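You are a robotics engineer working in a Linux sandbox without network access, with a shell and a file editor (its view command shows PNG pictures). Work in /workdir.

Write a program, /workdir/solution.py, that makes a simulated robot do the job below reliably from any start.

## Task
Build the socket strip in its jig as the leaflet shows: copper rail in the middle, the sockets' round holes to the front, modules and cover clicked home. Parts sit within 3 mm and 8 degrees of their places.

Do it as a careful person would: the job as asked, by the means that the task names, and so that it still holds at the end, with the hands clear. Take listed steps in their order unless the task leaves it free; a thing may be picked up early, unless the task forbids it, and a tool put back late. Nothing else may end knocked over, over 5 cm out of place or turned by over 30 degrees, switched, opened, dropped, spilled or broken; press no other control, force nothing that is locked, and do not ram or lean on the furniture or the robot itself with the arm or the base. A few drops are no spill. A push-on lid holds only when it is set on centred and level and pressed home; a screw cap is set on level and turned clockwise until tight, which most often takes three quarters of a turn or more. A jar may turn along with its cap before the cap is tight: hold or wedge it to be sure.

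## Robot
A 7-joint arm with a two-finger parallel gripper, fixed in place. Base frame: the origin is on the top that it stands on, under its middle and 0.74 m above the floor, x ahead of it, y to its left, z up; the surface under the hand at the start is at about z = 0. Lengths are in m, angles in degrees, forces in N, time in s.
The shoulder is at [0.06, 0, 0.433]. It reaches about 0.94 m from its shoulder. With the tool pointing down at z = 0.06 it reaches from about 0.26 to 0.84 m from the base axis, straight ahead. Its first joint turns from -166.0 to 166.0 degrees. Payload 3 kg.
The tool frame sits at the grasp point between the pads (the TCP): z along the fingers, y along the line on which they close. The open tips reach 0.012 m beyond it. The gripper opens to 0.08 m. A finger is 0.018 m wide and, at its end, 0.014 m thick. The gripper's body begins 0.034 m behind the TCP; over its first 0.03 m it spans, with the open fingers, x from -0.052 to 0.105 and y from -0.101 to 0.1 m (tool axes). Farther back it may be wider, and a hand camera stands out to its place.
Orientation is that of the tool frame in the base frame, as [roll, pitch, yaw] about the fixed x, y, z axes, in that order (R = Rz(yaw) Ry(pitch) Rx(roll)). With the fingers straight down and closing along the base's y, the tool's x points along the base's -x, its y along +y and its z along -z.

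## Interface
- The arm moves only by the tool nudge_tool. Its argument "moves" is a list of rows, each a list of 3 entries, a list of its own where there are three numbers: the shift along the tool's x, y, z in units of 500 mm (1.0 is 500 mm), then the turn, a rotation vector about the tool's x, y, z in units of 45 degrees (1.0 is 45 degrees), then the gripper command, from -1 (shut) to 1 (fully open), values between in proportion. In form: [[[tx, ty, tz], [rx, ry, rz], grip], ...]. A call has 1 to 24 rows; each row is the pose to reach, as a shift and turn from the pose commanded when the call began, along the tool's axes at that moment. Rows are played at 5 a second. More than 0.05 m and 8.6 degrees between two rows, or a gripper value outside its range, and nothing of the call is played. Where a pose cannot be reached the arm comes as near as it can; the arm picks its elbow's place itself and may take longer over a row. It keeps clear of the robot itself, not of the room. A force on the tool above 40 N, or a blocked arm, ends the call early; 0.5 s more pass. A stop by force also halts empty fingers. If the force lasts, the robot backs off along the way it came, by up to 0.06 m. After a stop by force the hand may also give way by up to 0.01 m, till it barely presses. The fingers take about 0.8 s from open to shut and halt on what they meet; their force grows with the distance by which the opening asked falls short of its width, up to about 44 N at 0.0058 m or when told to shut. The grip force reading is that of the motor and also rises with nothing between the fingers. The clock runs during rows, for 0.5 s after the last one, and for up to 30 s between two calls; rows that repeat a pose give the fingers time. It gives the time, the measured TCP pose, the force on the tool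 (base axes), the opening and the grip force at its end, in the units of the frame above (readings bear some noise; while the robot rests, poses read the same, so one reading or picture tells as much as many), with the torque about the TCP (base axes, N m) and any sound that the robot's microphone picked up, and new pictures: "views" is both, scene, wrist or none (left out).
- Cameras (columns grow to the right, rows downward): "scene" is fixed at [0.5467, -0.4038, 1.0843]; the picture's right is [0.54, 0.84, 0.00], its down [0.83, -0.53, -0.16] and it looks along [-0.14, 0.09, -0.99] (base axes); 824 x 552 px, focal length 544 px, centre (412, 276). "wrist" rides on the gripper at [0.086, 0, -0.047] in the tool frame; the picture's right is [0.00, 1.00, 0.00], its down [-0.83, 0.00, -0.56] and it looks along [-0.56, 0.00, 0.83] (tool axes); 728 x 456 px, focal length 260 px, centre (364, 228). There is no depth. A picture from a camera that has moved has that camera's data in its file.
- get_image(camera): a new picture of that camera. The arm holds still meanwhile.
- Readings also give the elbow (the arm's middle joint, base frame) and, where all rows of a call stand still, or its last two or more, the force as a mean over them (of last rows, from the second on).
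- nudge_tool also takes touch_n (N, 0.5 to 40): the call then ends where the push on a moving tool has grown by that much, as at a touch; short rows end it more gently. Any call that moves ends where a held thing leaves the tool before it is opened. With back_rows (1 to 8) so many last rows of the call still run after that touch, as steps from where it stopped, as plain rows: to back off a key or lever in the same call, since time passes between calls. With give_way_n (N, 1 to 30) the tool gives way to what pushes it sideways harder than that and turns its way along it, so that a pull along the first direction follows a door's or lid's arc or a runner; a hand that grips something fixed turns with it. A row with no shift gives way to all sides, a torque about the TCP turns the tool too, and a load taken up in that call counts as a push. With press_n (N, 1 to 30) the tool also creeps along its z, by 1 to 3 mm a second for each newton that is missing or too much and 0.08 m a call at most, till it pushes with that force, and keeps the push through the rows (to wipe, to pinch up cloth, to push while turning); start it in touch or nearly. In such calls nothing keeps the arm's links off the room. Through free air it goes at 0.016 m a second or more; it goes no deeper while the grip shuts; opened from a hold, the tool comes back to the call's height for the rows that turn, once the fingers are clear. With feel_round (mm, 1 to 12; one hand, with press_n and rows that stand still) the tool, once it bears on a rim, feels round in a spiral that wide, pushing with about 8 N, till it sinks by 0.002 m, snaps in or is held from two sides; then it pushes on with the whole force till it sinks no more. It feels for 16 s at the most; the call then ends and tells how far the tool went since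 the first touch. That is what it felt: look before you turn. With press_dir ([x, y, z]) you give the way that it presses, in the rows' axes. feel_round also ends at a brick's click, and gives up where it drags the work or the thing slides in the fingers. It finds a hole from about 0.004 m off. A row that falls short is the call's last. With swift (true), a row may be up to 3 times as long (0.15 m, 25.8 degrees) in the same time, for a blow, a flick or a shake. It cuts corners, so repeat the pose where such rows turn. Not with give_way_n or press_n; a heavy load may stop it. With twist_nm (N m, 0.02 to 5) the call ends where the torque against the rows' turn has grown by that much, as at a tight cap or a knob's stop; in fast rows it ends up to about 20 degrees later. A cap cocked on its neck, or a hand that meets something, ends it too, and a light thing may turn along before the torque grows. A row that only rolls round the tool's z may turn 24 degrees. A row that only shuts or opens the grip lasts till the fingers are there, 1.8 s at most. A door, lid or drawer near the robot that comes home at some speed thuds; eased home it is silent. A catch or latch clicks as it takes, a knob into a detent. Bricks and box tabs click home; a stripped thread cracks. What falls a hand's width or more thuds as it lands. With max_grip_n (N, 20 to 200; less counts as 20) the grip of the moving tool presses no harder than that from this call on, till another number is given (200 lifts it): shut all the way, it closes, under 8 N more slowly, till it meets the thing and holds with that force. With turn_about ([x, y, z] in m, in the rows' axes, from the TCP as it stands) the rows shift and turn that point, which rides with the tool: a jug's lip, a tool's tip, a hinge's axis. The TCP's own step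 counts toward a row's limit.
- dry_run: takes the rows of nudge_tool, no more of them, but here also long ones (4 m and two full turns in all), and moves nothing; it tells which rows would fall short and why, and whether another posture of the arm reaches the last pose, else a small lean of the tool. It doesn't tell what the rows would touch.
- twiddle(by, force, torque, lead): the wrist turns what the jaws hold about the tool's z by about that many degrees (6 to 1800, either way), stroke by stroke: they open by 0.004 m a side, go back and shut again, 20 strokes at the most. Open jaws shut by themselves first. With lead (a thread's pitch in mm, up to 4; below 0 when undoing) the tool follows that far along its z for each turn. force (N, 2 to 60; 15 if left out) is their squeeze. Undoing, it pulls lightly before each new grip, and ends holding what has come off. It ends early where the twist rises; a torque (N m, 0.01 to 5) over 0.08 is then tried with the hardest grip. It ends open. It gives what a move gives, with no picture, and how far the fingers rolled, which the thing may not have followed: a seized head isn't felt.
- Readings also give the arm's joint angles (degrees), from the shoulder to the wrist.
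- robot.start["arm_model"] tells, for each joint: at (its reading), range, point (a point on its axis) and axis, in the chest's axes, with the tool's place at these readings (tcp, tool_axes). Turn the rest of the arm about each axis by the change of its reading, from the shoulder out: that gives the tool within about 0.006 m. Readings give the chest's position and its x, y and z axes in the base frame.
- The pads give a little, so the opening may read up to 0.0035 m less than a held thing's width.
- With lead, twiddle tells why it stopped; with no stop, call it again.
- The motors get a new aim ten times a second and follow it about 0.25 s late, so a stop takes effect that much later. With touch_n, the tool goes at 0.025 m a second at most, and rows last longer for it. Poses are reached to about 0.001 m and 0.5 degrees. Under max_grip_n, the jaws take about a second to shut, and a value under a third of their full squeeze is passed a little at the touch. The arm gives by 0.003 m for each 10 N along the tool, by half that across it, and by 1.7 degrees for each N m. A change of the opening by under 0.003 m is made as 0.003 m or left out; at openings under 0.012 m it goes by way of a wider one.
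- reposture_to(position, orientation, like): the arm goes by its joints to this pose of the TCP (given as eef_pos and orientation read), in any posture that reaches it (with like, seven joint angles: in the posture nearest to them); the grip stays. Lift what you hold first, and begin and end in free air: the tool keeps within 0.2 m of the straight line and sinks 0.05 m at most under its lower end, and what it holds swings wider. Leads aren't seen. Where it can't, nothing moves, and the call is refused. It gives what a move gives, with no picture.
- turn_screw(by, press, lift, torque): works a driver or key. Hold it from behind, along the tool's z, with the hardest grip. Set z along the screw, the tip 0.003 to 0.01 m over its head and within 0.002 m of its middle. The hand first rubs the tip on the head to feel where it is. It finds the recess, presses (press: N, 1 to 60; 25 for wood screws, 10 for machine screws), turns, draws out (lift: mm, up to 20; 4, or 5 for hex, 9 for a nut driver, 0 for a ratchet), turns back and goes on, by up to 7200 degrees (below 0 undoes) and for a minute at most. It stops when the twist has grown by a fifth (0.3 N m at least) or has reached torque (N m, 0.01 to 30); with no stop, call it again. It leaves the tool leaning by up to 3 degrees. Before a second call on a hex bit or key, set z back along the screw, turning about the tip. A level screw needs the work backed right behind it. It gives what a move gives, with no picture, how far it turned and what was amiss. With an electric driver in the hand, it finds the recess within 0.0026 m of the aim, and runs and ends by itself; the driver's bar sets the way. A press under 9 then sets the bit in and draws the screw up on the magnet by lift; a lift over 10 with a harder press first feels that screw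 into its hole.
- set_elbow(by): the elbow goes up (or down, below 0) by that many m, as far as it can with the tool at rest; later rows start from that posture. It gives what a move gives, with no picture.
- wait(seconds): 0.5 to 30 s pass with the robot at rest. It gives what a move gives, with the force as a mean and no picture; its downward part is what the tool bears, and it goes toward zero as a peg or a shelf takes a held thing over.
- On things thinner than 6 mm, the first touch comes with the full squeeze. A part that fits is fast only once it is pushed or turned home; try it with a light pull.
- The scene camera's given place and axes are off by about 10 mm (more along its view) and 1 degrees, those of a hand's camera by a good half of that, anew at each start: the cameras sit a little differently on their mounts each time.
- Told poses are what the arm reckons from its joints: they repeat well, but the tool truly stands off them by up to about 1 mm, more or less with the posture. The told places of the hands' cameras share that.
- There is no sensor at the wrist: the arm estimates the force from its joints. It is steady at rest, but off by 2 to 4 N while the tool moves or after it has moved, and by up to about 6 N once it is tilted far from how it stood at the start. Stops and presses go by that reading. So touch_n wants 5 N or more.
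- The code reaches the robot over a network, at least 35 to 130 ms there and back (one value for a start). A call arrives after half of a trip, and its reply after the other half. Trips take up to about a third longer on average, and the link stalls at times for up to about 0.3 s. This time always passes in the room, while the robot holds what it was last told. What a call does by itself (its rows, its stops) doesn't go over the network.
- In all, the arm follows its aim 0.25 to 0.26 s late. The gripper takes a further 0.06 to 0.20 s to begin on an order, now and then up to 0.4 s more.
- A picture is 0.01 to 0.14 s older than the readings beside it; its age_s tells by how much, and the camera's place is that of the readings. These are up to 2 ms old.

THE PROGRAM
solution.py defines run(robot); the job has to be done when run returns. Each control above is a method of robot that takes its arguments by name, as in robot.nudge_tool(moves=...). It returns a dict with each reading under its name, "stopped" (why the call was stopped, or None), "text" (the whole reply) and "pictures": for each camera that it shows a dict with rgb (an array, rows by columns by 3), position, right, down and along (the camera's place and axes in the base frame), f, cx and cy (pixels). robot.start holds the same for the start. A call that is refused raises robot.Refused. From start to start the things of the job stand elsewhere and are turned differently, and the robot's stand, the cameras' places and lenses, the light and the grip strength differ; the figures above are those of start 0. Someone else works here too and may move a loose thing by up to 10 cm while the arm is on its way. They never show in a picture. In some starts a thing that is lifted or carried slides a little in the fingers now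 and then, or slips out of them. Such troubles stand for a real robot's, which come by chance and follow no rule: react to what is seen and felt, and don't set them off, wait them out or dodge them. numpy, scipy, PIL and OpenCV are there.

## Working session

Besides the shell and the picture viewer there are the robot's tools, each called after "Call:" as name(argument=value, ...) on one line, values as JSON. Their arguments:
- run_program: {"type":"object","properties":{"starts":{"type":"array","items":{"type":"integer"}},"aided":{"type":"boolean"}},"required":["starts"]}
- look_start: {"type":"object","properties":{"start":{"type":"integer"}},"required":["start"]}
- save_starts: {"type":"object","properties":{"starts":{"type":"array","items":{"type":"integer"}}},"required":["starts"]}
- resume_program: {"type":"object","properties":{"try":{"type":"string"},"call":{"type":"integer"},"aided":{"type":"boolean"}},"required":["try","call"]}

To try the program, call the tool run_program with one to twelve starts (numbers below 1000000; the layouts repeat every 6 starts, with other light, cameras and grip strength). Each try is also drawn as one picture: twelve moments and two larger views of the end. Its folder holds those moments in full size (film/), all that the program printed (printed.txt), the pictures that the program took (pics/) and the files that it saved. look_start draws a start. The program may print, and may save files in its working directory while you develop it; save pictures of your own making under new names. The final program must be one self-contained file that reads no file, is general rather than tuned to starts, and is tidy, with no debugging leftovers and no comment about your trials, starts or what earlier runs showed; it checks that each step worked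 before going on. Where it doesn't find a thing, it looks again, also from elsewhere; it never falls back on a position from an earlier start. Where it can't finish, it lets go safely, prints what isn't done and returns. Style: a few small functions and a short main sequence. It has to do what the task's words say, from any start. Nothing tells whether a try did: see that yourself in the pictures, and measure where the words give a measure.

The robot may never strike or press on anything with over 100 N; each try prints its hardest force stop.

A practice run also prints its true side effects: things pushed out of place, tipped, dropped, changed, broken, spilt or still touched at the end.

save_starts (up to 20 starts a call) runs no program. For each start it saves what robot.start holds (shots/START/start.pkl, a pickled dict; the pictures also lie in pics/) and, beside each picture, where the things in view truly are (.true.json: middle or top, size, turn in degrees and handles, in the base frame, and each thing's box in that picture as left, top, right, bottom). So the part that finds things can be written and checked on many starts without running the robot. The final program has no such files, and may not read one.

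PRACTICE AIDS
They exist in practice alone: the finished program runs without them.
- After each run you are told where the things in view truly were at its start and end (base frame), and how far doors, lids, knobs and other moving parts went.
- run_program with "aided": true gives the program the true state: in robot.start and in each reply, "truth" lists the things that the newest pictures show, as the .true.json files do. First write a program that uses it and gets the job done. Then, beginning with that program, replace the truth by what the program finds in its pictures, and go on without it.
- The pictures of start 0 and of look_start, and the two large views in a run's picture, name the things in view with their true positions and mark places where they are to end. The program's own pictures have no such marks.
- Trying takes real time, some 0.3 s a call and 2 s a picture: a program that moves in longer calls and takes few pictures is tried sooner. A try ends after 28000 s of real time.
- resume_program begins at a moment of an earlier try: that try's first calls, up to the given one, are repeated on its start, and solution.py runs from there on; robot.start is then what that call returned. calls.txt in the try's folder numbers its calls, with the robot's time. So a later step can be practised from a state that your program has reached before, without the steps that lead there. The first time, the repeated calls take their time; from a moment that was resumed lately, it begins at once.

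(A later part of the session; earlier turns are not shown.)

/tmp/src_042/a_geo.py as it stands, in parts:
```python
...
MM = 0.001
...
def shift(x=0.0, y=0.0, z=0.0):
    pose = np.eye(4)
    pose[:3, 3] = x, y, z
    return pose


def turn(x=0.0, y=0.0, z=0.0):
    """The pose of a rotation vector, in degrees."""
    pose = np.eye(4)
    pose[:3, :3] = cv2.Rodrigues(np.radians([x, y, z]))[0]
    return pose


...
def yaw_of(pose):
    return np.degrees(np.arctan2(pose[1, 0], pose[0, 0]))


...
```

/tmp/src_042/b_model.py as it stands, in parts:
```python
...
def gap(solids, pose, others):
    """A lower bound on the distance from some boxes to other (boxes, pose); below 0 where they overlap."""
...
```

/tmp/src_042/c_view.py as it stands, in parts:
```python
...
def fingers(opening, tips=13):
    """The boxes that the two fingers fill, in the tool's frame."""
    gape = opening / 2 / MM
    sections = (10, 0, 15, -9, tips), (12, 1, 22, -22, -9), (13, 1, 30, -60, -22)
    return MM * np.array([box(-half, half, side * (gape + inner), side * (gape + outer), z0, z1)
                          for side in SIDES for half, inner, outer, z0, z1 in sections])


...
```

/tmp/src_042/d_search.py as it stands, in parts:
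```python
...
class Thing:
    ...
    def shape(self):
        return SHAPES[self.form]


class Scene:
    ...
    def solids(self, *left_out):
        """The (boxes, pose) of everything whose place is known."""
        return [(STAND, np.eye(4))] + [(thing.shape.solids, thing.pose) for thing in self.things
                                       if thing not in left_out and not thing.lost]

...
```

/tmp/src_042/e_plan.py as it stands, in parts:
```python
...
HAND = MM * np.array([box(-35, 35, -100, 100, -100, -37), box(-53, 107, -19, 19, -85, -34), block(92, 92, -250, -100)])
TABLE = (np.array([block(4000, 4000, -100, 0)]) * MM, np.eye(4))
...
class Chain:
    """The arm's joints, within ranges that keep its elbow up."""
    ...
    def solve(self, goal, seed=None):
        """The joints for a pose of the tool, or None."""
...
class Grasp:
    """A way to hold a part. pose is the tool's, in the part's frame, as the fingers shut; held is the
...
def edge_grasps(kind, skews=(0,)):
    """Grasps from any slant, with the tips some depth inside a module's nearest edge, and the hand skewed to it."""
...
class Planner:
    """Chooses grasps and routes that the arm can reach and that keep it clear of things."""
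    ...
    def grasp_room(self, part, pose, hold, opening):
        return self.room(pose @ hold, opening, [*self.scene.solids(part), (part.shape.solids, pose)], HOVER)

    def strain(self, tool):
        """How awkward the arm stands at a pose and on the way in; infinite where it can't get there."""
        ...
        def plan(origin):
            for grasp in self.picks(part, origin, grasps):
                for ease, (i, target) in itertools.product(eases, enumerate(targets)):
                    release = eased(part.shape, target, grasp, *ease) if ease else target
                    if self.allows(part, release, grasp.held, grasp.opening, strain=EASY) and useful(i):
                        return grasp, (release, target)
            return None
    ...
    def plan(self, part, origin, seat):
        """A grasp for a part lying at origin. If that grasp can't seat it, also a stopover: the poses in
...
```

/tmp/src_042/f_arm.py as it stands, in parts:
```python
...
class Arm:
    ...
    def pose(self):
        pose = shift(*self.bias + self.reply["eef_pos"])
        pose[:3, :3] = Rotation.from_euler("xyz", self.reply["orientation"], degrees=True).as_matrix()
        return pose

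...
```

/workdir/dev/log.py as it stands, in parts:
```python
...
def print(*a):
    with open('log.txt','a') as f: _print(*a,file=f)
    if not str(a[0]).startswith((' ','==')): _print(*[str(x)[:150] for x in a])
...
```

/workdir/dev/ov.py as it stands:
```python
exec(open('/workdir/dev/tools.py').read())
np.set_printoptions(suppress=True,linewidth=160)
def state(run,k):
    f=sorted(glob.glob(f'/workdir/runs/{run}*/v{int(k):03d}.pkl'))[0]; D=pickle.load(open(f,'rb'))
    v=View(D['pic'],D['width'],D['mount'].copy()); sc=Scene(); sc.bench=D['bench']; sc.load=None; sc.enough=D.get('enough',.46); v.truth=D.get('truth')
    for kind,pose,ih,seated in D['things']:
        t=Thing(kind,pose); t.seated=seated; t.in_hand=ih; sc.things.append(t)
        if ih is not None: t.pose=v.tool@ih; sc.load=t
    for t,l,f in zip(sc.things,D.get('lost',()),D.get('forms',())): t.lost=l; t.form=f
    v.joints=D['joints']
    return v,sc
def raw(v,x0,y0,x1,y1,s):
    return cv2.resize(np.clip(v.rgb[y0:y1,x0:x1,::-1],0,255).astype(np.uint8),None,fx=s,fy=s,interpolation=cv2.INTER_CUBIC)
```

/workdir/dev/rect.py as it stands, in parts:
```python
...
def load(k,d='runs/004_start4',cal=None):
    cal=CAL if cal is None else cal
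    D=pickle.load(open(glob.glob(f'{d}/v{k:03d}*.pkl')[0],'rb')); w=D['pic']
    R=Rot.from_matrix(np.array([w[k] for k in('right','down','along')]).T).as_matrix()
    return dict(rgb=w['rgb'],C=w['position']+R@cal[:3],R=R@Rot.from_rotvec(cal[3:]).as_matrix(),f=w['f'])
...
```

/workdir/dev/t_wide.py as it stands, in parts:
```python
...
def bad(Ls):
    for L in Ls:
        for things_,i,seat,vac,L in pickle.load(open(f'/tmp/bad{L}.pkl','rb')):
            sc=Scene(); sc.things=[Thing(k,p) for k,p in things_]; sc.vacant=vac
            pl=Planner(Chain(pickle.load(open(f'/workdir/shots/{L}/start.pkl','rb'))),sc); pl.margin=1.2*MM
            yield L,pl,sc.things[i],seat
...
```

Call:
run_program(starts=[67,68,69,70,71,72,73,74,75,76,77,78], aided=true)

```text
start 67: the program ran to its end; ended at 598 s after 404 calls; force stops 0; side effects: none; picture: runs/042_start67/film.png
truly, at the start (base frame, m): bottom shell middle [0.3, -0.685, 0.007], turned 91.0 degrees; brass rail middle [0.08, -0.45, 0.013], turned 90.0 degrees; copper rail middle [0.05, -0.45, 0.013], turned 90.0 degrees; brass rail middle [0.11, -0.45, 0.013], turned 90.0 degrees; cord boot middle [0.133, -0.191, 0.014], turned 115.0 degrees; socket module middle [0.179, -0.705, 0.018], turned 91.0 degrees; socket module middle [0.201, -0.776, 0.018], turned 92.0 degrees; socket module middle [0.043, -0.643, 0.018], turned 67.0 degrees; socket module middle [0.112, -0.792, 0.018], turned 72.0 degrees; switch module middle [0.212, -0.14, 0.019], turned 114.0 degrees; breaker module middle [0.278, -0.236, 0.02], turned 60.0 degrees; charger module middle [-0.004, -0.37, 0.018], turned 107.0 degrees; surge module middle [0.03, -0.22, 0.018], turned 95.0 degrees; strip cover middle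 [0.343, -0.268, 0.016], turned 90.0 degrees
truly, at the end (base frame, m): bottom shell middle [0.2, -0.442, 0.015], turned 90.0 degrees; cord boot middle [0.2, -0.617, 0.026], turned 90.0 degrees; socket module middle [0.199, -0.395, 0.03], turned 90.0 degrees; socket module middle [0.2, -0.441, 0.03], turned 90.0 degrees; socket module middle [0.199, -0.349, 0.03], turned 90.0 degrees; socket module middle [0.2, -0.487, 0.03], turned 90.0 degrees; switch module middle [0.2, -0.577, 0.031], turned 90.0 degrees; breaker module middle [0.2, -0.55, 0.032], turned 90.0 degrees; charger module middle [0.199, -0.303, 0.03], turned 89.0 degrees; surge module middle [0.2, -0.527, 0.03], turned 90.0 degrees; strip cover middle [0.2, -0.451, 0.032], turned 90.0 degrees; leaflet middle [-0.159, -0.505, 0.133], turned 87.0 degrees

start 68: the program ran to its end; ended at 576 s after 394 calls; force stops 0; side effects: none; picture: runs/042_start68/film.png
truly, at the start (base frame, m): bottom shell middle [0.176, -0.364, 0.007], turned 2.0 degrees; brass rail middle [0.4, -0.13, 0.013], turned 0.0 degrees; copper rail middle [0.4, -0.1, 0.013], turned 0.0 degrees; brass rail middle [0.4, -0.16, 0.013], turned 0.0 degrees; cord boot middle [0.754, -0.121, 0.014], turned -6.0 degrees; socket module middle [0.13, -0.247, 0.018], turned -6.0 degrees; socket module middle [0.04, -0.205, 0.018], turned 8.0 degrees; socket module middle [0.256, -0.1, 0.018], turned 31.0 degrees; switch module middle [0.684, -0.141, 0.019], turned 24.0 degrees; breaker module middle [0.759, -0.294, 0.02], turned 18.0 degrees; charger module middle [0.543, -0.143, 0.018], turned -8.0 degrees; surge module middle [0.658, -0.206, 0.018], turned -10.0 degrees; strip cover middle [0.609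, -0.356, 0.016], turned 0.0 degrees; leaflet middle [0.421, 0.053, 0.133], turned 1.0 degrees
truly, at the end (base frame, m): bottom shell middle [0.409, -0.25, 0.015], turned 0.0 degrees; cord boot middle [0.234, -0.25, 0.026], turned 0.0 degrees; socket module middle [0.365, -0.25, 0.03], turned 0.0 degrees; socket module middle [0.457, -0.25, 0.03], turned 0.0 degrees; socket module middle [0.411, -0.25, 0.03], turned 0.0 degrees; socket module middle [0.503, -0.25, 0.03], turned 0.0 degrees; switch module middle [0.274, -0.25, 0.031], turned 0.0 degrees; breaker module middle [0.301, -0.25, 0.032], turned 0.0 degrees; charger module middle [0.548, -0.25, 0.03], turned 0.0 degrees; surge module middle [0.324, -0.25, 0.03], turned 0.0 degrees; strip cover middle [0.4, -0.25, 0.032], turned 0.0 degrees; leaflet middle [0.421, 0.053, 0.133], turned 1.0 degrees

start 69: the program ran to its end; ended at 574 s after 409 calls; force stops 0; side effects: none; picture: runs/042_start69/film.png
truly, at the start (base frame, m): bottom shell middle [0.299, -0.324, 0.007], turned 3.0 degrees; brass rail middle [0.45, -0.08, 0.013], turned 0.0 degrees; copper rail middle [0.45, -0.05, 0.013], turned 0.0 degrees; brass rail middle [0.45, -0.11, 0.013], turned 0.0 degrees; cord boot middle [0.753, -0.107, 0.014], turned -20.0 degrees; socket module middle [0.176, -0.239, 0.018], turned -9.0 degrees; socket module middle [0.057, -0.269, 0.018], turned 16.0 degrees; socket module middle [0.25, -0.034, 0.018], turned 13.0 degrees; socket module middle [0.185, -0.089, 0.018], turned 4.0 degrees; switch module middle [0.736, -0.212, 0.019], turned -3.0 degrees; breaker module middle [0.788, -0.229, 0.02], turned -24.0 degrees; charger module middle [0.585, -0.096, 0.018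], turned 35.0 degrees; surge module middle [0.659, -0.109, 0.018], turned 14.0 degrees; strip cover middle [0.704, -0.315, 0.016], turned 4.0 degrees; leaflet middle [0.514, 0.086, 0.133], turned 1.0 degrees
truly, at the end (base frame, m): bottom shell middle [0.459, -0.2, 0.015], turned 0.0 degrees; cord boot middle [0.284, -0.199, 0.026], turned -1.0 degrees; socket module middle [0.461, -0.2, 0.03], turned 0.0 degrees; socket module middle [0.415, -0.2, 0.03], turned 0.0 degrees; socket module middle [0.507, -0.2, 0.03], turned 0.0 degrees; socket module middle [0.553, -0.2, 0.03], turned 0.0 degrees; switch module middle [0.324, -0.2, 0.031], turned 0.0 degrees; breaker module middle [0.351, -0.2, 0.032], turned 0.0 degrees; charger module middle [0.598, -0.2, 0.03], turned 0.0 degrees; surge module middle [0.374, -0.2, 0.03], turned 0.0 degrees; strip cover middle [0.45, -0.2, 0.032], turned 0.0 degrees; leaflet middle [0.514, 0.086, 0.133], turned 1.0 degrees
copper: the fingers are empty

start 70: the program ran to its end; ended at 729 s after 510 calls; force stops 0; side effects: none; picture: runs/042_start70/film.png
truly, at the start (base frame, m): bottom shell middle [0.27, -0.302, 0.007], turned -7.0 degrees; brass rail middle [0.45, -0.08, 0.013], turned 0.0 degrees; copper rail middle [0.45, -0.05, 0.013], turned 0.0 degrees; brass rail middle [0.45, -0.11, 0.013], turned 0.0 degrees; cord boot middle [0.792, -0.144, 0.014], turned -26.0 degrees; socket module middle [0.188, -0.172, 0.018], turned -6.0 degrees; socket module middle [0.062, -0.205, 0.018], turned 24.0 degrees; socket module middle [0.263, -0.073, 0.018], turned 0.0 degrees; socket module middle [0.192, -0.013, 0.018], turned 29.0 degrees; switch module middle [0.718, -0.191, 0.019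], turned 8.0 degrees; breaker module middle [0.719, -0.134, 0.02], turned 15.0 degrees; charger module middle [0.659, -0.081, 0.018], turned -24.0 degrees; surge module middle [0.726, -0.069, 0.018], turned -30.0 degrees; strip cover middle [0.706, -0.313, 0.016], turned 8.0 degrees; leaflet middle [0.494, 0.119, 0.133], turned -16.0 degrees
truly, at the end (base frame, m): bottom shell middle [0.459, -0.2, 0.015], turned 0.0 degrees; cord boot middle [0.284, -0.2, 0.026], turned 0.0 degrees; socket module middle [0.415, -0.2, 0.03], turned 0.0 degrees; socket module middle [0.461, -0.2, 0.03], turned 0.0 degrees; socket module middle [0.507, -0.2, 0.03], turned 0.0 degrees; socket module middle [0.553, -0.2, 0.03], turned 0.0 degrees; switch module middle [0.324, -0.2, 0.031], turned 0.0 degrees; breaker module middle [0.351, -0.2, 0.032], turned 0.0 degrees; charger module middle [0.598, -0.2, 0.03], turned 0.0 degrees; surge module middle [0.374, -0.2, 0.03], turned 0.0 degrees; strip cover middle [0.45, -0.2, 0.032], turned 0.0 degrees; leaflet middle [0.494, 0.119, 0.133], turned -16.0 degrees
boot: it didn't go in
boot: it didn't go in
boot: it didn't go in
boot: it didn't go in
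boot: it didn't go in

start 71: the program ran to its end; ended at 414 s after 252 calls; force stops 0; side effects: none; picture: runs/042_start71/film.png
truly, at the start (base frame, m): bottom shell middle [0.247, -0.371, 0.007], turned 8.0 degrees; brass rail middle [0.4, -0.13, 0.013], turned 0.0 degrees; copper rail middle [0.4, -0.1, 0.013], turned 0.0 degrees; brass rail middle [0.4, -0.16, 0.013], turned 0.0 degrees; cord boot middle [0.704, -0.178, 0.014], turned 43.0 degrees; socket module middle [0.147, -0.232, 0.018], turned 31.0 degrees; socket module middle [0.01, -0.209, 0.018], turned -38.0 degrees; socket module middle [0.225, -0.058, 0.018], turned 7.0 degrees; socket module middle [0.209, -0.126, 0.018], turned 2.0 degrees; switch module middle [0.654, -0.3, 0.019], turned 3.0 degrees; breaker module middle [0.701, -0.245, 0.02], turned 8.0 degrees; charger module middle [0.619, -0.114, 0.018], turned 13.0 degrees; surge module middle [0.623, -0.198, 0.018], turned -3.0 degrees; strip cover middle [0.633, -0.378, 0.016], turned 5.0 degrees
truly, at the end (base frame, m): bottom shell middle [0.409, -0.25, 0.015], turned 0.0 degrees; brass rail middle [0.434, -0.266, 0.019], turned 0.0 degrees; copper rail middle [0.434, -0.251, 0.019], turned 0.0 degrees; brass rail middle [0.434, -0.235, 0.019], turned 0.0 degrees; cord boot middle [0.704, -0.178, 0.014], turned 43.0 degrees; socket module middle [0.365, -0.25, 0.03], turned 0.0 degrees; socket module middle [0.411, -0.25, 0.03], turned 0.0 degrees; socket module middle [0.143, -0.072, 0.018], turned 7.0 degrees; socket module middle [0.457, -0.25, 0.03], turned 0.0 degrees; switch module middle [0.654, -0.3, 0.019], turned 3.0 degrees; breaker module middle [0.701, -0.245, 0.02], turned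 8.0 degrees; charger module middle [0.619, -0.114, 0.018], turned 13.0 degrees; surge module middle [0.623, -0.198, 0.018], turned -3.0 degrees; strip cover middle [0.633, -0.378, 0.016], turned 5.0 degrees; leaflet middle [0.477, 0.042, 0.133], turned 1.0 degrees
!   refused it found no way there; nothing moved
!   refused it found no way there; nothing moved
Stopped, as the socket can't be reached. Not put in: socket, charger, surge, switch, breaker, boot, cover.

start 72: the program ran to its end; ended at 549 s after 384 calls; force stops 0; side effects: none; picture: runs/042_start72/film.png
truly, at the start (base frame, m): bottom shell middle [0.293, -0.337, 0.007], turned -3.0 degrees; brass rail middle [0.452, -0.079, 0.013], turned 0.0 degrees; copper rail middle [0.45, -0.05, 0.013], turned 0.0 degrees; brass rail middle [0.44, -0.109, 0.013], turned 0.0 degrees; cord boot middle [0.761, -0.023, 0.014], turned 35.0 degrees; socket module middle [0.2, -0.252, 0.018], turned 13.0 degrees; socket module middle [0.05, -0.295, 0.018], turned -15.0 degrees; socket module middle [0.263, -0.102, 0.018], turned -14.0 degrees; socket module middle [0.117, -0.185, 0.018], turned 15.0 degrees; switch module middle [0.701, -0.204, 0.019], turned 0.0 degrees; breaker module middle [0.801, -0.166, 0.02], turned -24.0 degrees; charger module middle [0.561, -0.002, 0.018], turned 4.0 degrees; surge module middle [0.731, -0.147, 0.018], turned -11.0 degrees; strip cover middle [0.696, -0.313, 0.016], turned 6.0 degrees
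truly, at the end (base frame, m): bottom shell middle [0.459, -0.2, 0.015], turned 0.0 degrees; cord boot middle [0.284, -0.2, 0.026], turned 0.0 degrees; socket module middle [0.461, -0.2, 0.03], turned 0.0 degrees; socket module middle [0.415, -0.2, 0.03], turned 0.0 degrees; socket module middle [0.507, -0.2, 0.03], turned 0.0 degrees; socket module middle [0.553, -0.2, 0.03], turned 0.0 degrees; switch module middle [0.324, -0.2, 0.031], turned 0.0 degrees; breaker module middle [0.351, -0.2, 0.032], turned 0.0 degrees; charger module middle [0.598, -0.2, 0.03], turned 0.0 degrees; surge module middle [0.374, -0.2, 0.03], turned 0.0 degrees; strip cover middle [0.45, -0.2, 0.032], turned 0.0 degrees; leaflet middle [0.543, 0.142, 0.133], turned 1.0 degrees

start 73: the program ran to its end; ended at 643 s after 414 calls; force stops 0; side effects: none; picture: runs/042_start73/film.png
truly, at the start (base frame, m): bottom shell middle [0.3, -0.685, 0.007], turned 91.0 degrees; brass rail middle [0.08, -0.45, 0.013], turned 90.0 degrees; copper rail middle [0.05, -0.45, 0.013], turned 90.0 degrees; brass rail middle [0.11, -0.45, 0.013], turned 90.0 degrees; cord boot middle [0.133, -0.191, 0.014], turned 115.0 degrees; socket module middle [0.179, -0.705, 0.018], turned 91.0 degrees; socket module middle [0.201, -0.776, 0.018], turned 92.0 degrees; socket module middle [0.043, -0.643, 0.018], turned 67.0 degrees; socket module middle [0.112, -0.792, 0.018], turned 72.0 degrees; switch module middle [0.212, -0.14, 0.019], turned 114.0 degrees; breaker module middle [0.278, -0.236, 0.02], turned 60.0 degrees; charger module middle [-0.004, -0.37, 0.018], turned 107.0 degrees; surge module middle [0.03, -0.22, 0.018], turned 95.0 degrees; strip cover middle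 [0.343, -0.268, 0.016], turned 90.0 degrees; leaflet middle [-0.159, -0.505, 0.133], turned 87.0 degrees
truly, at the end (base frame, m): bottom shell middle [0.2, -0.442, 0.015], turned 90.0 degrees; cord boot middle [0.199, -0.616, 0.026], turned 89.0 degrees; socket module middle [0.2, -0.394, 0.03], turned 90.0 degrees; socket module middle [0.2, -0.44, 0.03], turned 90.0 degrees; socket module middle [0.2, -0.348, 0.03], turned 89.0 degrees; socket module middle [0.2, -0.486, 0.03], turned 90.0 degrees; switch module middle [0.199, -0.577, 0.031], turned 90.0 degrees; breaker module middle [0.199, -0.55, 0.032], turned 90.0 degrees; charger module middle [0.2, -0.303, 0.03], turned 89.0 degrees; surge module middle [0.2, -0.527, 0.03], turned 90.0 degrees; strip cover middle [0.2, -0.45, 0.032], turned 90.0 degrees; leaflet middle [-0.159, -0.505, 0.133], turned 87.0 degrees

start 74: the program ran to its end; ended at 660 s after 457 calls; force stops 0; side effects: none; picture: runs/042_start74/film.png
truly, at the start (base frame, m): bottom shell middle [0.176, -0.364, 0.007], turned 2.0 degrees; brass rail middle [0.4, -0.13, 0.013], turned 0.0 degrees; copper rail middle [0.4, -0.1, 0.013], turned 0.0 degrees; brass rail middle [0.4, -0.16, 0.013], turned 0.0 degrees; cord boot middle [0.754, -0.121, 0.014], turned -6.0 degrees; socket module middle [0.13, -0.247, 0.018], turned -6.0 degrees; socket module middle [0.04, -0.205, 0.018], turned 8.0 degrees; socket module middle [0.256, -0.1, 0.018], turned 31.0 degrees; socket module middle [0.145, -0.152, 0.018], turned -6.0 degrees; switch module middle [0.684, -0.141, 0.019], turned 24.0 degrees; breaker module middle [0.759, -0.294, 0.02], turned 18.0 degrees; charger module middle [0.543, -0.143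, 0.018], turned -8.0 degrees; surge module middle [0.658, -0.206, 0.018], turned -10.0 degrees; strip cover middle [0.609, -0.356, 0.016], turned 0.0 degrees
truly, at the end (base frame, m): bottom shell middle [0.408, -0.25, 0.015], turned 0.0 degrees; socket module middle [0.365, -0.25, 0.03], turned 0.0 degrees; socket module middle [0.457, -0.25, 0.03], turned 0.0 degrees; socket module middle [0.411, -0.25, 0.03], turned 0.0 degrees; socket module middle [0.502, -0.25, 0.03], turned 0.0 degrees; switch module middle [0.273, -0.25, 0.031], turned 0.0 degrees; breaker module middle [0.3, -0.25, 0.032], turned 0.0 degrees; charger module middle [0.547, -0.25, 0.03], turned 0.0 degrees; surge module middle [0.323, -0.25, 0.03], turned 0.0 degrees; strip cover middle [0.4, -0.25, 0.032], turned 0.0 degrees; leaflet middle [0.421, 0.053, 0.133], turned 1.0 degrees
!   swing [-36.  30.  -0. 146.  -0.   4. -36.] off 2.0 z83 t107 F[0.1, -0.4, 1.2] w0.0 g27.2 stopped=the held thing left the tool; the commanded pose is now the measured one
copper: the fingers are empty
socket: it didn't go in
socket: it didn't go in

start 75: the program ran to its end; ended at 537 s after 384 calls; force stops 0; side effects: none; picture: runs/042_start75/film.png
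truly, at the start (base frame, m): bottom shell middle [0.299, -0.324, 0.007], turned 3.0 degrees; brass rail middle [0.45, -0.08, 0.013], turned 0.0 degrees; copper rail middle [0.45, -0.05, 0.013], turned 0.0 degrees; brass rail middle [0.45, -0.11, 0.013], turned 0.0 degrees; cord boot middle [0.753, -0.107, 0.014], turned -20.0 degrees; socket module middle [0.176, -0.239, 0.018], turned -9.0 degrees; socket module middle [0.057, -0.269, 0.018], turned 16.0 degrees; socket module middle [0.25, -0.034, 0.018], turned 13.0 degrees; socket module middle [0.185, -0.089, 0.018], turned 4.0 degrees; switch module middle [0.736, -0.212, 0.019], turned -3.0 degrees; breaker module middle [0.788, -0.229, 0.02], turned -24.0 degrees; charger module middle [0.585, -0.096, 0.018], turned 35.0 degrees; surge module middle [0.659, -0.109, 0.018], turned 14.0 degrees; strip cover middle [0.704, -0.315, 0.016], turned 4.0 degrees
truly, at the end (base frame, m): bottom shell middle [0.458, -0.199, 0.015], turned 0.0 degrees; cord boot middle [0.283, -0.199, 0.026], turned 0.0 degrees; socket module middle [0.46, -0.199, 0.03], turned 0.0 degrees; socket module middle [0.414, -0.199, 0.03], turned 0.0 degrees; socket module middle [0.507, -0.199, 0.03], turned 0.0 degrees; socket module middle [0.552, -0.199, 0.03], turned -1.0 degrees; breaker module middle [0.35, -0.199, 0.032], turned 0.0 degrees; charger module middle [0.597, -0.199, 0.03], turned 0.0 degrees; surge module middle [0.373, -0.199, 0.03], turned 0.0 degrees; strip cover middle [0.45, -0.199, 0.032], turned 0.0 degrees; leaflet middle [0.514, 0.086, 0.133], turned 1.0 degrees

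start 76: the program ran to its end; ended at 595 s after 418 calls; force stops 0; side effects: none; picture: runs/042_start76/film.png
truly, at the start (base frame, m): bottom shell middle [0.27, -0.303, 0.007], turned -7.0 degrees; brass rail middle [0.45, -0.08, 0.013], turned 0.0 degrees; copper rail middle [0.45, -0.05, 0.013], turned 0.0 degrees; brass rail middle [0.45, -0.11, 0.013], turned 0.0 degrees; cord boot middle [0.792, -0.145, 0.014], turned -26.0 degrees; socket module middle [0.188, -0.172, 0.018], turned -6.0 degrees; socket module middle [0.062, -0.205, 0.018], turned 24.0 degrees; socket module middle [0.263, -0.073, 0.018], turned 0.0 degrees; socket module middle [0.192, -0.013, 0.018], turned 29.0 degrees; switch module middle [0.718, -0.191, 0.019], turned 8.0 degrees; breaker module middle [0.719, -0.135, 0.02], turned 15.0 degrees; charger module middle [0.659, -0.081, 0.018], turned -24.0 degrees; surge module middle [0.726, -0.069, 0.018], turned -30.0 degrees; strip cover middle [0.706, -0.313, 0.016], turned 8.0 degrees; leaflet middle [0.494, 0.119, 0.133], turned -16.0 degrees
truly, at the end (base frame, m): bottom shell middle [0.459, -0.2, 0.015], turned 0.0 degrees; socket module middle [0.461, -0.2, 0.03], turned 0.0 degrees; socket module middle [0.507, -0.2, 0.03], turned 0.0 degrees; socket module middle [0.415, -0.2, 0.03], turned 0.0 degrees; socket module middle [0.553, -0.2, 0.03], turned 0.0 degrees; switch module middle [0.324, -0.2, 0.031], turned 0.0 degrees; breaker module middle [0.351, -0.2, 0.032], turned 0.0 degrees; charger module middle [0.598, -0.201, 0.03], turned 0.0 degrees; surge module middle [0.374, -0.2, 0.03], turned 0.0 degrees; strip cover middle [0.45, -0.2, 0.032], turned 0.0 degrees; leaflet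 middle [0.494, 0.119, 0.133], turned -16.0 degrees

start 77: the program ran to its end; ended at 623 s after 443 calls; force stops 0; side effects: none; picture: runs/042_start77/film.png
truly, at the start (base frame, m): bottom shell middle [0.247, -0.371, 0.007], turned 8.0 degrees; brass rail middle [0.4, -0.13, 0.013], turned 0.0 degrees; copper rail middle [0.4, -0.1, 0.013], turned 0.0 degrees; brass rail middle [0.4, -0.16, 0.013], turned 0.0 degrees; cord boot middle [0.704, -0.178, 0.014], turned 43.0 degrees; socket module middle [0.147, -0.232, 0.018], turned 31.0 degrees; socket module middle [0.225, -0.058, 0.018], turned 7.0 degrees; socket module middle [0.209, -0.126, 0.018], turned 2.0 degrees; switch module middle [0.654, -0.3, 0.019], turned 3.0 degrees; breaker module middle [0.701, -0.245, 0.02], turned 8.0 degrees; charger module middle [0.619, -0.114, 0.018], turned 13.0 degrees; surge module middle [0.623, -0.198, 0.018], turned -3.0 degrees; strip cover middle [0.633, -0.378, 0.016], turned 5.0 degrees
truly, at the end (base frame, m): bottom shell middle [0.409, -0.25, 0.015], turned 0.0 degrees; cord boot middle [0.234, -0.249, 0.026], turned -1.0 degrees; socket module middle [0.365, -0.25, 0.03], turned 0.0 degrees; socket module middle [0.41, -0.25, 0.03], turned 0.0 degrees; socket module middle [0.503, -0.25, 0.03], turned 0.0 degrees; socket module middle [0.457, -0.25, 0.03], turned 0.0 degrees; switch module middle [0.274, -0.25, 0.031], turned -1.0 degrees; breaker module middle [0.301, -0.25, 0.032], turned 0.0 degrees; charger module middle [0.548, -0.25, 0.03], turned 0.0 degrees; surge module middle [0.324, -0.25, 0.03], turned 0.0 degrees; strip cover middle [0.4, -0.25, 0.032], turned 0.0 degrees; leaflet middle [0.477,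 0.042, 0.133], turned 1.0 degrees
!   refused it found no way there; nothing moved
!   refused it found no way there; nothing moved
!   refused it found no way there; nothing moved

start 78: the program ran to its end; ended at 576 s after 424 calls; force stops 0; side effects: none; picture: runs/042_start78/film.png
truly, at the start (base frame, m): bottom shell middle [0.293, -0.337, 0.007], turned -3.0 degrees; brass rail middle [0.452, -0.079, 0.013], turned 0.0 degrees; copper rail middle [0.45, -0.05, 0.013], turned 0.0 degrees; brass rail middle [0.44, -0.109, 0.013], turned 0.0 degrees; cord boot middle [0.761, -0.023, 0.014], turned 35.0 degrees; socket module middle [0.2, -0.252, 0.018], turned 13.0 degrees; socket module middle [0.05, -0.295, 0.018], turned -15.0 degrees; socket module middle [0.263, -0.102, 0.018], turned -14.0 degrees; socket module middle [0.117, -0.185, 0.018], turned 15.0 degrees; switch module middle [0.701, -0.204, 0.019], turned 0.0 degrees; breaker module middle [0.801, -0.166, 0.02], turned -24.0 degrees; charger module middle [0.561, -0.002, 0.018], turned 4.0 degrees; surge module middle [0.731, -0.147, 0.018], turned -11.0 degrees; strip cover middle [0.696, -0.313, 0.016], turned 6.0 degrees
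truly, at the end (base frame, m): bottom shell middle [0.458, -0.199, 0.015], turned 0.0 degrees; cord boot middle [0.284, -0.199, 0.026], turned 0.0 degrees; socket module middle [0.46, -0.199, 0.03], turned 0.0 degrees; socket module middle [0.415, -0.199, 0.03], turned 0.0 degrees; socket module middle [0.507, -0.199, 0.03], turned 0.0 degrees; socket module middle [0.553, -0.199, 0.03], turned 0.0 degrees; breaker module middle [0.35, -0.199, 0.032], turned 0.0 degrees; charger module middle [0.597, -0.199, 0.03], turned 0.0 degrees; surge module middle [0.373, -0.199, 0.03], turned 0.0 degrees; strip cover middle [0.45, -0.199, 0.032], turned 0.0 degrees; leaflet middle [0.543, 0.142, 0.133], turned 1.0 degrees
socket: it didn't go in
socket: it didn't go in
cover: it didn't go in
```

```bash
cd /workdir; for r in 74 75 76 78; do grep -E "sits (boot|switch|cover)" runs/042_start$r/log.txt | tr '\n' ' '; echo; done; grep -vE '^    (move|swing)' runs/042_start71/log.txt | tail -22 | cut -c1-150; cat dev/t_case.py dev/t_bad.py
```

```text
  sits switch [-0.3 -0.4  0.7 -0.3  0.2  0.1] 0.61   sits boot [-0.6  0.1  0.9 -0.  -0.4 -0.1] 0.53   sits cover [ 0.2 -0.4 -0.1  0.   0.2 -0. ] 0.8 
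  sits switch [-0.4 -0.1  0.7  0.   0.4 -0.3] 0.68   sits boot [-0.8  0.4  0.9  0.1 -0.4 -0.1] 0.57   sits cover [-0.3  0.   0.5  0.   0.2  0.1] 0.81 
  sits switch [-0.8  0.   1.   0.1  0.6 -0.1] 0.61   sits boot [-0.1  0.1  0.8 -0.1 -0.2 -0.2] 0.52   sits cover [-0.7  0.1  0.8  0.1  0.2 -0. ] 0.74 
  sits switch [-0.9 -0.1  1.2 -0.   0.5 -0.2] 0.73   sits boot [ 0.1 -0.4  0.6  0.  -0.1 -0.2] 0.6   sits cover [-0.2 -0.2  0.3  0.   0.2 -0.1] 0.8 
  look v34 bias [-1.1  0.1  0.4]
  load [ 0.2 -0.1  0.1 -0.1  0.   0.1] 0.6 [(0.6, [0.2, -0.1, 0.1, -0.1, 0.0, 0.1])]
  base [-0.  0.  0. -0. -0.  0.] 0.72
  look v35 bias [-0.5  0.4  0.5]
  base [ 0.6  0.1  0.   0.  -0.   0. ] 0.57
  sits socket [ 0.1  0.2  0.1 -0.1 -0.7 -0.2] 0.72
== socket real 856s
  plan socket (224.7,-58.4,-0.0) yaw 7.4 tilt 0.0 (0, 0, 20, 0) via (237.2,-372.3,0.0) yaw 8.0 tilt 0.0 2.5 3s
!   refused it found no way there; nothing moved
!   refused it found no way there; nothing moved
  look v36 bias [-1.7  0.3  0.5]
  NOFIND socket [(0.34, 0.34)] (224.7,-58.4,-0.0) yaw 7.4 tilt 0.0 [ 0.  0.  0. -0.  0.  0.] 1s
  look v37 bias [-0.9  0.   0.5]
  TRUTH socket module [0.143, -0.072, 0.018] 7.0 tilt 0 [0.0, 0.036]
  look v38 bias [-0.6  0.7  0.2]
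  TRUTH socket module [0.143, -0.072, 0.018] 7.0 tilt 0 [0.0, 0.036]
  look v39 bias [-1.3  0.3  0.2]
  TRUTH socket module [0.143, -0.072, 0.018] 7.0 tilt 0 [0.0, 0.036]
  recover socket [0.59] (142.2,-72.9,0.3) yaw 7.2 tilt 0.7 17s
  hunted socket (142.2,-72.9,0.3) yaw 7.2 tilt 0.7 False [0.44, 0.48, 0.44]
  plan socket (142.2,-72.9,0.3) yaw 7.2 tilt 0.7 None  1.2 70s
Stopped, as the socket can't be reached. Not put in: socket, charger, surge, switch, breaker, boot, cover.
exec(open('/workdir/dev/ov.py').read())
import time
_gi=Grasp.__init__
def _g(s,k,*w): _gi(s,k,*w); s.way=tuple(int(x) for x in w[:4])
Grasp.__init__=_g
for run in sys.argv[1:]:
    ks=sorted(int(f[-7:-4]) for f in glob.glob(f'/workdir/runs/{run}/v*.pkl'))[-3:]
    S=[state(run,k) for k in ks]; sc=S[0][1]; t=[t for t in sc.things if t.lost][0]
    sc.vacant=pickle.load(open(f'/workdir/runs/{run}/v{ks[0]:03d}.pkl','rb'))['vacant']
    sc.recover(t,[v for v,_ in S][::-1]); pl=Planner(Chain(pickle.load(open(f'/workdir/runs/{run}/start.pkl','rb'))),sc)
    seat=sc.all('shell')[0].pose@shift(*np.array([s[1:] for s in STEPS if s[0]==t.kind][0])*MM); out=run+' '+t.kind; t0=time.time()
    for n in range(5):
        for pl.margin in (2.5*MM,1.2*MM):
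            plan=pl.plan(t,t.pose,seat)
            if plan: break
        if not plan: out+=' NOPLAN'; break
        g,stop=plan; out+=f' {g.way}'
        if stop is None: break
        rel,rest=stop; out+=f'[lean{np.degrees(np.arccos(-(t.pose@g.pose)[2,2])):.0f}>{np.degrees(np.arccos(-(rel@g.held)[2,2])):.0f} ease{np.linalg.norm(turn_of(inverse(rel)@rest)):.0f} up{rest[2,2]:.0f} {time.time()-t0:.0f}s]'
        t.pose=rest
    print(out,flush=True)
exec(open('/workdir/dev/t_wide.py').read().split("if __name__=='__main__':\n  rng")[0])
for L,pl,t,seat in bad(map(int,sys.argv[1:])):
    P=t.pose; t0=time.time()
    if np.linalg.norm(P[:2,3])>.85: continue
    for pl.margin in (2.5*MM,1.2*MM):
        plan=pl.plan(t,P,seat)
        if plan: break
    r=plan and pl.route(pl.chain.solve(shift(.4,-.25,.15)@turn(z=180)@DOWN),backed(P@plan[0].pose),.06,None)
    print(L,t.kind,(P[:2,3]*1000).round(),round(yaw_of(P)),plan and (plan[0].way,pl.chain.solve(P@plan[0].pose).round(),r and len(r)),f'{time.time()-t0:.0f}s',flush=True)
```

View /workdir/runs/042_start71/film.png

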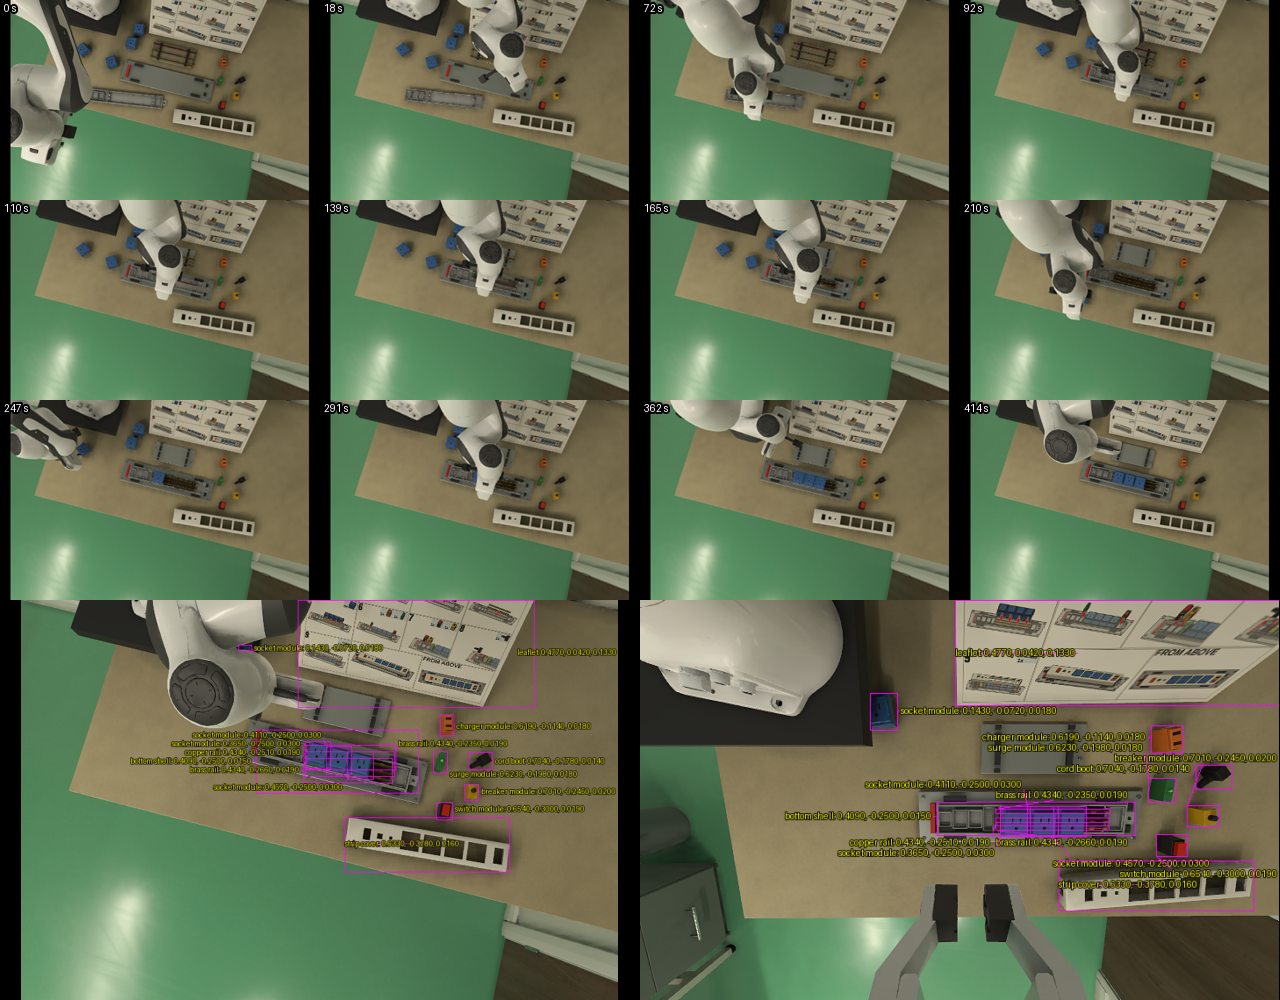

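```bash
cd /workdir; cat dev/t_wide.py dev/t_moved.py dev/ov.py; python - <<'EOF'
import pickle
S=pickle.load(open('/workdir/runs/042_start71/start.pkl','rb')); print(S['arm_model']); print(S['chest position'])
EOF
```

```text
exec(open('/workdir/dev/t_plan.py').read().split("if __name__")[0])
def bad(Ls):
    for L in Ls:
        for things_,i,seat,vac,L in pickle.load(open(f'/tmp/bad{L}.pkl','rb')):
            sc=Scene(); sc.things=[Thing(k,p) for k,p in things_]; sc.vacant=vac
            pl=Planner(Chain(pickle.load(open(f'/workdir/shots/{L}/start.pkl','rb'))),sc); pl.margin=1.2*MM
            yield L,pl,sc.things[i],seat
if __name__=='__main__':
  rng=np.random.default_rng(0); G={}
  for L,pl,t,seat in bad(map(int,sys.argv[1:])):
    if t.kind not in G:
        G[t.kind]=[Grasp(t.kind,90*rng.integers(4)+rng.uniform(-35,35),rng.uniform(-40,75),rng.uniform(-45,45),rng.uniform(-5,18),shift(z=rng.uniform(26,36)*MM)) for _ in range(12000)]
    P=t.pose; old=[g for g in fetching_grasps(t.kind,0) if pl.grasp_room(t,P,g.pose,g.opening)>1.2*MM]
    oldik=sum(pl.strain(P@g.pose)<np.inf for g in old[::max(1,len(old)//40)])
    room=[g for g in G[t.kind] if pl.grasp_room(t,P,g.pose,g.opening)>1.2*MM]; n=len(room); room=room[:60]
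    ik=[g for g in room if pl.strain(P@g.pose)<np.inf]
    ch=pl.chain; ch.low[2:5],ch.high[2:5]=(-75,20,-150),(75,173,150); ch.low[5]=-31
    ik2=[g for g in room if pl.strain(P@g.pose)<np.inf]
    print(L,t.kind,(P[:2,3]*1000).round(),round(yaw_of(P)),'old',len(old),oldik,'wide',n,len(ik),len(ik2),[g.way for g in sorted(ik or ik2 or room,key=lambda g:abs(g.way[2]))[:3]],flush=True)
exec(open('/workdir/dev/t_plan.py').read().split("if __name__")[0])
def cases(L,n,seed=0):
    sc,J=scene_of(L); st=pickle.load(open(f'/workdir/shots/{L}/start.pkl','rb')); pl=Planner(Chain(st),sc); done=[]; rng=np.random.default_rng(L+10*seed)
    for kind,*xyz in STEPS:
        seat=J@shift(*np.array(xyz)*MM)
        part=sorted([p for p in sc.all(kind) if p not in done],key=lambda p:-np.linalg.norm(p.pose[:3,3]-[.06,0,0]))[0]; P0=part.pose
        if kind not in RAILS:
            for i in range(n*(2 if kind=='socket' else 1)):
                for _ in range(200):
                    r,a=rng.uniform(.045,.1),rng.uniform(0,6.283); P=shift(r*np.cos(a),r*np.sin(a))@P0@turn(z=rng.uniform(-12,12)*(.3 if kind in('shell','cover') else 1))
                    if gap(part.shape.solids,P,sc.solids(part))>.008: break
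                else: continue
                part.pose=P; yield pl,part,seat,i
        if kind=='shell': sc.vacant+=[P0@shift(x) for x in (0,.06,-.06,.12,-.12)]
        part.pose=seat; done.append(part)
if __name__=='__main__':
  for L in map(int,sys.argv[2:]):
    n=0; bad=[]
    for pl,part,seat,i in cases(L,int(sys.argv[1])):
        for pl.margin in (2.5*MM,1.2*MM):
            plan=pl.plan(part,part.pose,seat)
            if plan: break
        n+=1
        if not plan: print('L',L,part.kind,(part.pose[:2,3]*1000).round(),round(yaw_of(part.pose)),flush=True); bad.append(([(t.kind,t.pose) for t in pl.scene.things],pl.scene.things.index(part),seat,pl.scene.vacant,L))
    print('L',L,len(bad),'of',n,flush=True); pickle.dump(bad,open(f'/tmp/bad{L}.pkl','wb'))
exec(open('/workdir/dev/tools.py').read())
np.set_printoptions(suppress=True,linewidth=160)
def state(run,k):
    f=sorted(glob.glob(f'/workdir/runs/{run}*/v{int(k):03d}.pkl'))[0]; D=pickle.load(open(f,'rb'))
    v=View(D['pic'],D['width'],D['mount'].copy()); sc=Scene(); sc.bench=D['bench']; sc.load=None; sc.enough=D.get('enough',.46); v.truth=D.get('truth')
    for kind,pose,ih,seated in D['things']:
        t=Thing(kind,pose); t.seated=seated; t.in_hand=ih; sc.things.append(t)
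        if ih is not None: t.pose=v.tool@ih; sc.load=t
    for t,l,f in zip(sc.things,D.get('lost',()),D.get('forms',())): t.lost=l; t.form=f
    v.joints=D['joints']
    return v,sc
def raw(v,x0,y0,x1,y1,s):
    return cv2.resize(np.clip(v.rgb[y0:y1,x0:x1,::-1],0,255).astype(np.uint8),None,fx=s,fy=s,interpolation=cv2.INTER_CUBIC)
{'at': [-79.93, 6.28, -0.09, 126.23, 0.0, 47.35, -80.03], 'range': [[-164.0, 164.0], [-99.0, 99.0], [-164.0, 164.0], [6.0, 174.0], [-164.0, 164.0], [-33.0, 179.0], [-209.0, 119.0]], 'point': [[0.06, 0.0, 0.0], [0.06, 0.0, 0.0], [0.066, -0.0341, 0.3141], [0.0803, -0.1148, 0.3051], [0.1389, -0.4485, 0.1064], [0.1389, -0.4485, 0.1064], [0.1542, -0.5354, -0.0004]], 'axis': [[0.0, 0.0, 1.0], [0.9846, 0.1748, 0.0], [0.0191, -0.1078, 0.994], [0.9849, 0.1733, -0.0002], [0.1276, -0.7259, -0.6758], [0.9849, 0.1733, -0.0002], [0.0002, -0.0022, -1.0]], 'slides': [False, False, False, False, False, False, False], 'tcp': [0.1542, -0.5356, -0.1004], 'tool_axes': [[-1.0, -0.0001, -0.0002], [-0.0001, 1.0, -0.0022], [0.0002, -0.0022, -1.0]]}
[0.0, -0.0001, 0.433]
```

```bash
cd /workdir; ls /tmp/bad*.pkl; cat dev/t_plan.py | head -30; cat > dev/t_71.py <<'EOF'
exec(open('/workdir/dev/ov.py').read())
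import time
_gi=Grasp.__init__
def _g(s,k,*w): _gi(s,k,*w); s.way=tuple(int(x) for x in w[:4])
Grasp.__init__=_g
run='042_start71'
v,sc=state(run,39); t=[t for t in sc.things if t.lost][0]; t.lost=False; t.pose=shift(.1425,-.0725)@turn(z=7)
sc.vacant=pickle.load(open(f'/workdir/runs/{run}/v039.pkl','rb'))['vacant']
pl=Planner(Chain(pickle.load(open(f'/workdir/runs/{run}/start.pkl','rb'))),sc); pl.margin=1.2*MM
G=edge_grasps('socket',(0,15,-15,30,-30)); P=t.pose
R=np.array([pl.grasp_room(t,P,g.pose,g.opening) for g in G])
for i in np.argsort(-R)[:12]:
    g=G[i]; T=P@g.pose; hand=np.concatenate([HAND,fingers(g.opening,tips=10)])
    worst=min((gap(hand[[k]],T,[o]),k,j) for k in range(len(hand)) for j,o in enumerate([TABLE,*sc.solids(t),(t.shape.solids,P)]))
    print(g.way,round(R[i]*1000,1),(T[:3,3]*1000).round(),worst,pl.strain(T),(lambda q:q is not None and q.round())(pl.chain.solve(T)))
print([x.kind for x in sc.things])
EOF
python dev/t_71.py
```

```text
/tmp/bad0.pkl
/tmp/bad1.pkl
/tmp/bad2.pkl
/tmp/bad3.pkl
/tmp/bad4.pkl
/tmp/bad5.pkl
exec(open('/workdir/dev/data.py').read())
import time
_gi=Grasp.__init__
def _g(s,k,*w): _gi(s,k,*w); s.way=tuple(int(x) for x in w[:4])
Grasp.__init__=_g
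def scene_of(L):
    sc=Scene(); seen=[]
    for k,p in things(L):
        if any(k==k2 and np.linalg.norm(p[:3,3]-q[:3,3])<.015 for k2,q in seen): continue
        seen.append((k,p))
    J=dict(seen)['jig']
    for k,p in seen:
        if k=='leaflet': p=p@shift(0,-.0975)@RESTS[k]
        if k=='rail': k='copper' if (inverse(J)@p)[1,3]>.14 else 'brass'
        sc.things.append(Thing(k,p))
    return sc,J
def desc(g): 
    return f'{g.way}'
if __name__=='__main__':
  for L in map(int,sys.argv[1:]):
    sc,J=scene_of(L); st=pickle.load(open(f'/workdir/shots/{L}/start.pkl','rb')); ch=Chain(st); pl=Planner(ch,sc); done=[]; q=np.array(st['joint angles'])
    def go(goal,op,load):
        global q
        r=pl.route(q,goal,op,load); q=ch.solve(goal)
        return 'NOROUTE' if r is None else f'^{len(r)}/{max(ch.tool(j)[2,3] for j in r)*100:.0f}'
    print('L',L)
    for kind,*xyz in STEPS:
        seat=J@shift(*np.array(xyz)*MM); t=time.time()
        for part in sorted([p for p in sc.all(kind) if p not in done],key=lambda p:-np.linalg.norm(p.pose[:3,3]-[.06,0,0])):
            plan=pl.plan(part,part.pose,seat)
(120, 65, 0, 27) -4.4 [159. -95.  31.] (np.float64(-0.004411433782427865), 0, 1) 0.702047738789985 [-52.  47.   3. 146.   2.  53.   2.]
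(120, 55, 15, 26) -5.6 [160. -92.  32.] (np.float64(-0.005579204472357768), 0, 1) 0.6164141254044533 [-35.  42.  -2. 152.  -1.  42.   9.]
(120, 65, 15, 27) -5.8 [161. -93.  30.] (np.float64(-0.0058057403116647255), 1, 0) 0.44746690053906807 [-37.  47.  -2. 145.  -1.  54.   6.]
(105, 65, 15, 27) -5.8 [155. -97.  30.] (np.float64(-0.005805740311664781), 1, 0) 0.4457486197195762 [-51.  47.   2. 145.   1.  54.   8.]
(150, 55, -15, 25) -6.7 [165. -85.  32.] (np.float64(-0.006726052257088833), 1, 1) 0.17641586826796532 [-41.  42.   1. 152.   0.  42. -10.]
(150, 65, -15, 26) -7.2 [166. -85.  30.] (np.float64(-0.007178606901306256), 0, 3) 0.04832361188498552 [-39.  47.   0. 145.   0.  54.  -7.]
(105, 55, 30, 26) -7.4 [157. -94.  32.] (np.float64(-0.007355597545027209), 0, 0) 0.8894893782112466 [-33.  44.  -3. 150.  -2.  47.  17.]
(195, 45, -30, 24) -7.8 [166. -68.  33.] (np.float64(-0.005958156927049124), 1, 1) 1.2483320563222535 [-17.  41.  -5. 157.  -2.  35. -30.]
(0, -35, 15, -22) -8.3 [165. -72.  35.] (np.float64(-0.008336460416910586), 1, 3) 17.636765173979327 [ -19.   37.   -6.  166.   -3.   15. -204.]
(120, 65, 0, 23) -8.4 [157. -91.  27.] (np.float64(-0.008411435717182114), 0, 1) 0.700633223690427 [-52.  47.   3. 146.   2.  52.   2.]
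(120, 55, 15, 22) -9.5 [158. -89.  28.] (np.float64(-0.009486198660744904), 0, 1) 0.5703491522345375 [-35.  43.  -2. 152.  -1.  41.   9.]
(90, 65, 30, 27) -9.6 [151. -98.  30.] (np.float64(-0.00960003104207885), 1, 0) 0.23292791425088763 [-50.  49.   1. 143.   1.  57.  14.]
['jig', 'leaflet', 'rack', 'cover', 'shell', 'socket', 'socket', 'socket', 'socket', 'charger', 'surge', 'switch', 'breaker', 'boot', 'brass', 'brass', 'copper']
```

```bash
cd /workdir; python - <<'EOF'
import glob,re,numpy as np
seen=set(); n=set()
for f in sorted(glob.glob('runs/*/log.txt')):
    r=f.split('/')[1]; s=int(r.split('start')[1].split('_')[0]) if re.search(r'start\d+',r) else -1
    if int(r[:3])<25: continue
    L=open(f).read().split('\n'); step=None; plan=None; out=None
    if not any(l.startswith('== cover') for l in L) and not any(l.startswith('Stopped') for l in L): continue
    n.add(s); mishap=False
    for l in L:
        if l.startswith('=='): step=l.split()[1]; mishap=False; nof=False
        if re.match(r'^\w+: ',l): mishap=True
        m=re.match(r'  plan (\w+) \(([-\d.]+),([-\d.]+)',l)
        if m: plan=(m[1],float(m[2]),float(m[3]))
        m=re.match(r'  (find|hunted) (\w+) .*?\((-?[\d.]+),(-?[\d.]+),(-?[\d.]+)\) yaw',l)
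        if m and step and plan and not mishap and m[2]==plan[0]:
            d=np.array([float(m[3])-plan[1],float(m[4])-plan[2]])
            if np.linalg.norm(d)>30 and s not in seen: seen.add(s); print(r,'L',s%6,plan,d.round(),round(np.linalg.norm(d)))
print(len(seen),len(n))
EOF
python - <<'EOF'
exec(open('/workdir/dev/t_wide.py').read().split("if __name__=='__main__':\n  rng")[0])
for L,pl,t,seat in bad(range(6)): print(L,t.kind,(t.pose[:2,3]*1000).round(),round(yaw_of(t.pose)),end=' | ')
EOF
```

```text
035_start3 L 3 ('socket', 56.8, -268.9) [-55.  20.] 59
039_start54 L 0 ('cover', 740.2, -307.6) [-45.  -6.] 46
040_start55 L 1 ('socket', 112.0, -790.8) [ -8. 121.] 121
040_start59 L 5 ('socket', 223.9, -58.7) [-2. 67.] 67
042_start69 L 3 ('cover', 703.1, -314.5) [-65. -24.] 69
042_start70 L 4 ('socket', 262.5, -73.6) [-62. -33.] 71
042_start71 L 5 ('socket', 224.7, -58.4) [-82. -15.] 84
042_start77 L 5 ('socket', 148.4, -231.9) [-69.   5.] 69
8 58
1 socket [ 178. -857.] 71 | 1 socket [ 155. -865.] 67 | 1 socket [ 180. -852.] 76 | 1 socket [ 216. -873.] 99 | 1 switch [ 139. -130.] 115 | 1 boot [ 103. -128.] 116 | 1 boot [ 140. -131.] 127 | 1 boot [  81. -142.] 116 | 2 socket [169. -76.] 26 | 2 socket [192. -97.] 21 | 2 socket [173. -63.] 1 | 3 socket [211.  26.] 7 | 3 socket [218.  36.] 16 | 3 socket [209.  37.] 6 | 3 socket [254.  62.] 5 | 3 socket [218.  17.] 6 | 3 socket [312.  44.] 14 | 3 socket [182.  12.] 7 | 3 socket [220.  44.] 10 | 3 socket [161. -51.] 10 | 4 socket [ 117. -115.] 0 | 4 socket [163.  37.] 35 | 4 surge [694.  11.] -25 | 5 socket [ 130. -129.] -7 | 5 socket [164. -95.] 8 | 5 socket [157. -81.] 6 | 5 socket [164. -50.] 1 | 5 socket [176. -90.] 13 | 5 socket [ 139. -114.] 11 | 5 socket [255.  17.] 4 | 5 socket [159.  15.] 9 | 5 socket [210.  17.]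 13 | 5 socket [ 143. -114.] -3 | 5 socket [219.  23.] 2 | 5 socket [224.  -3.] 17 | 5 socket [228.  19.] 12 | 
```

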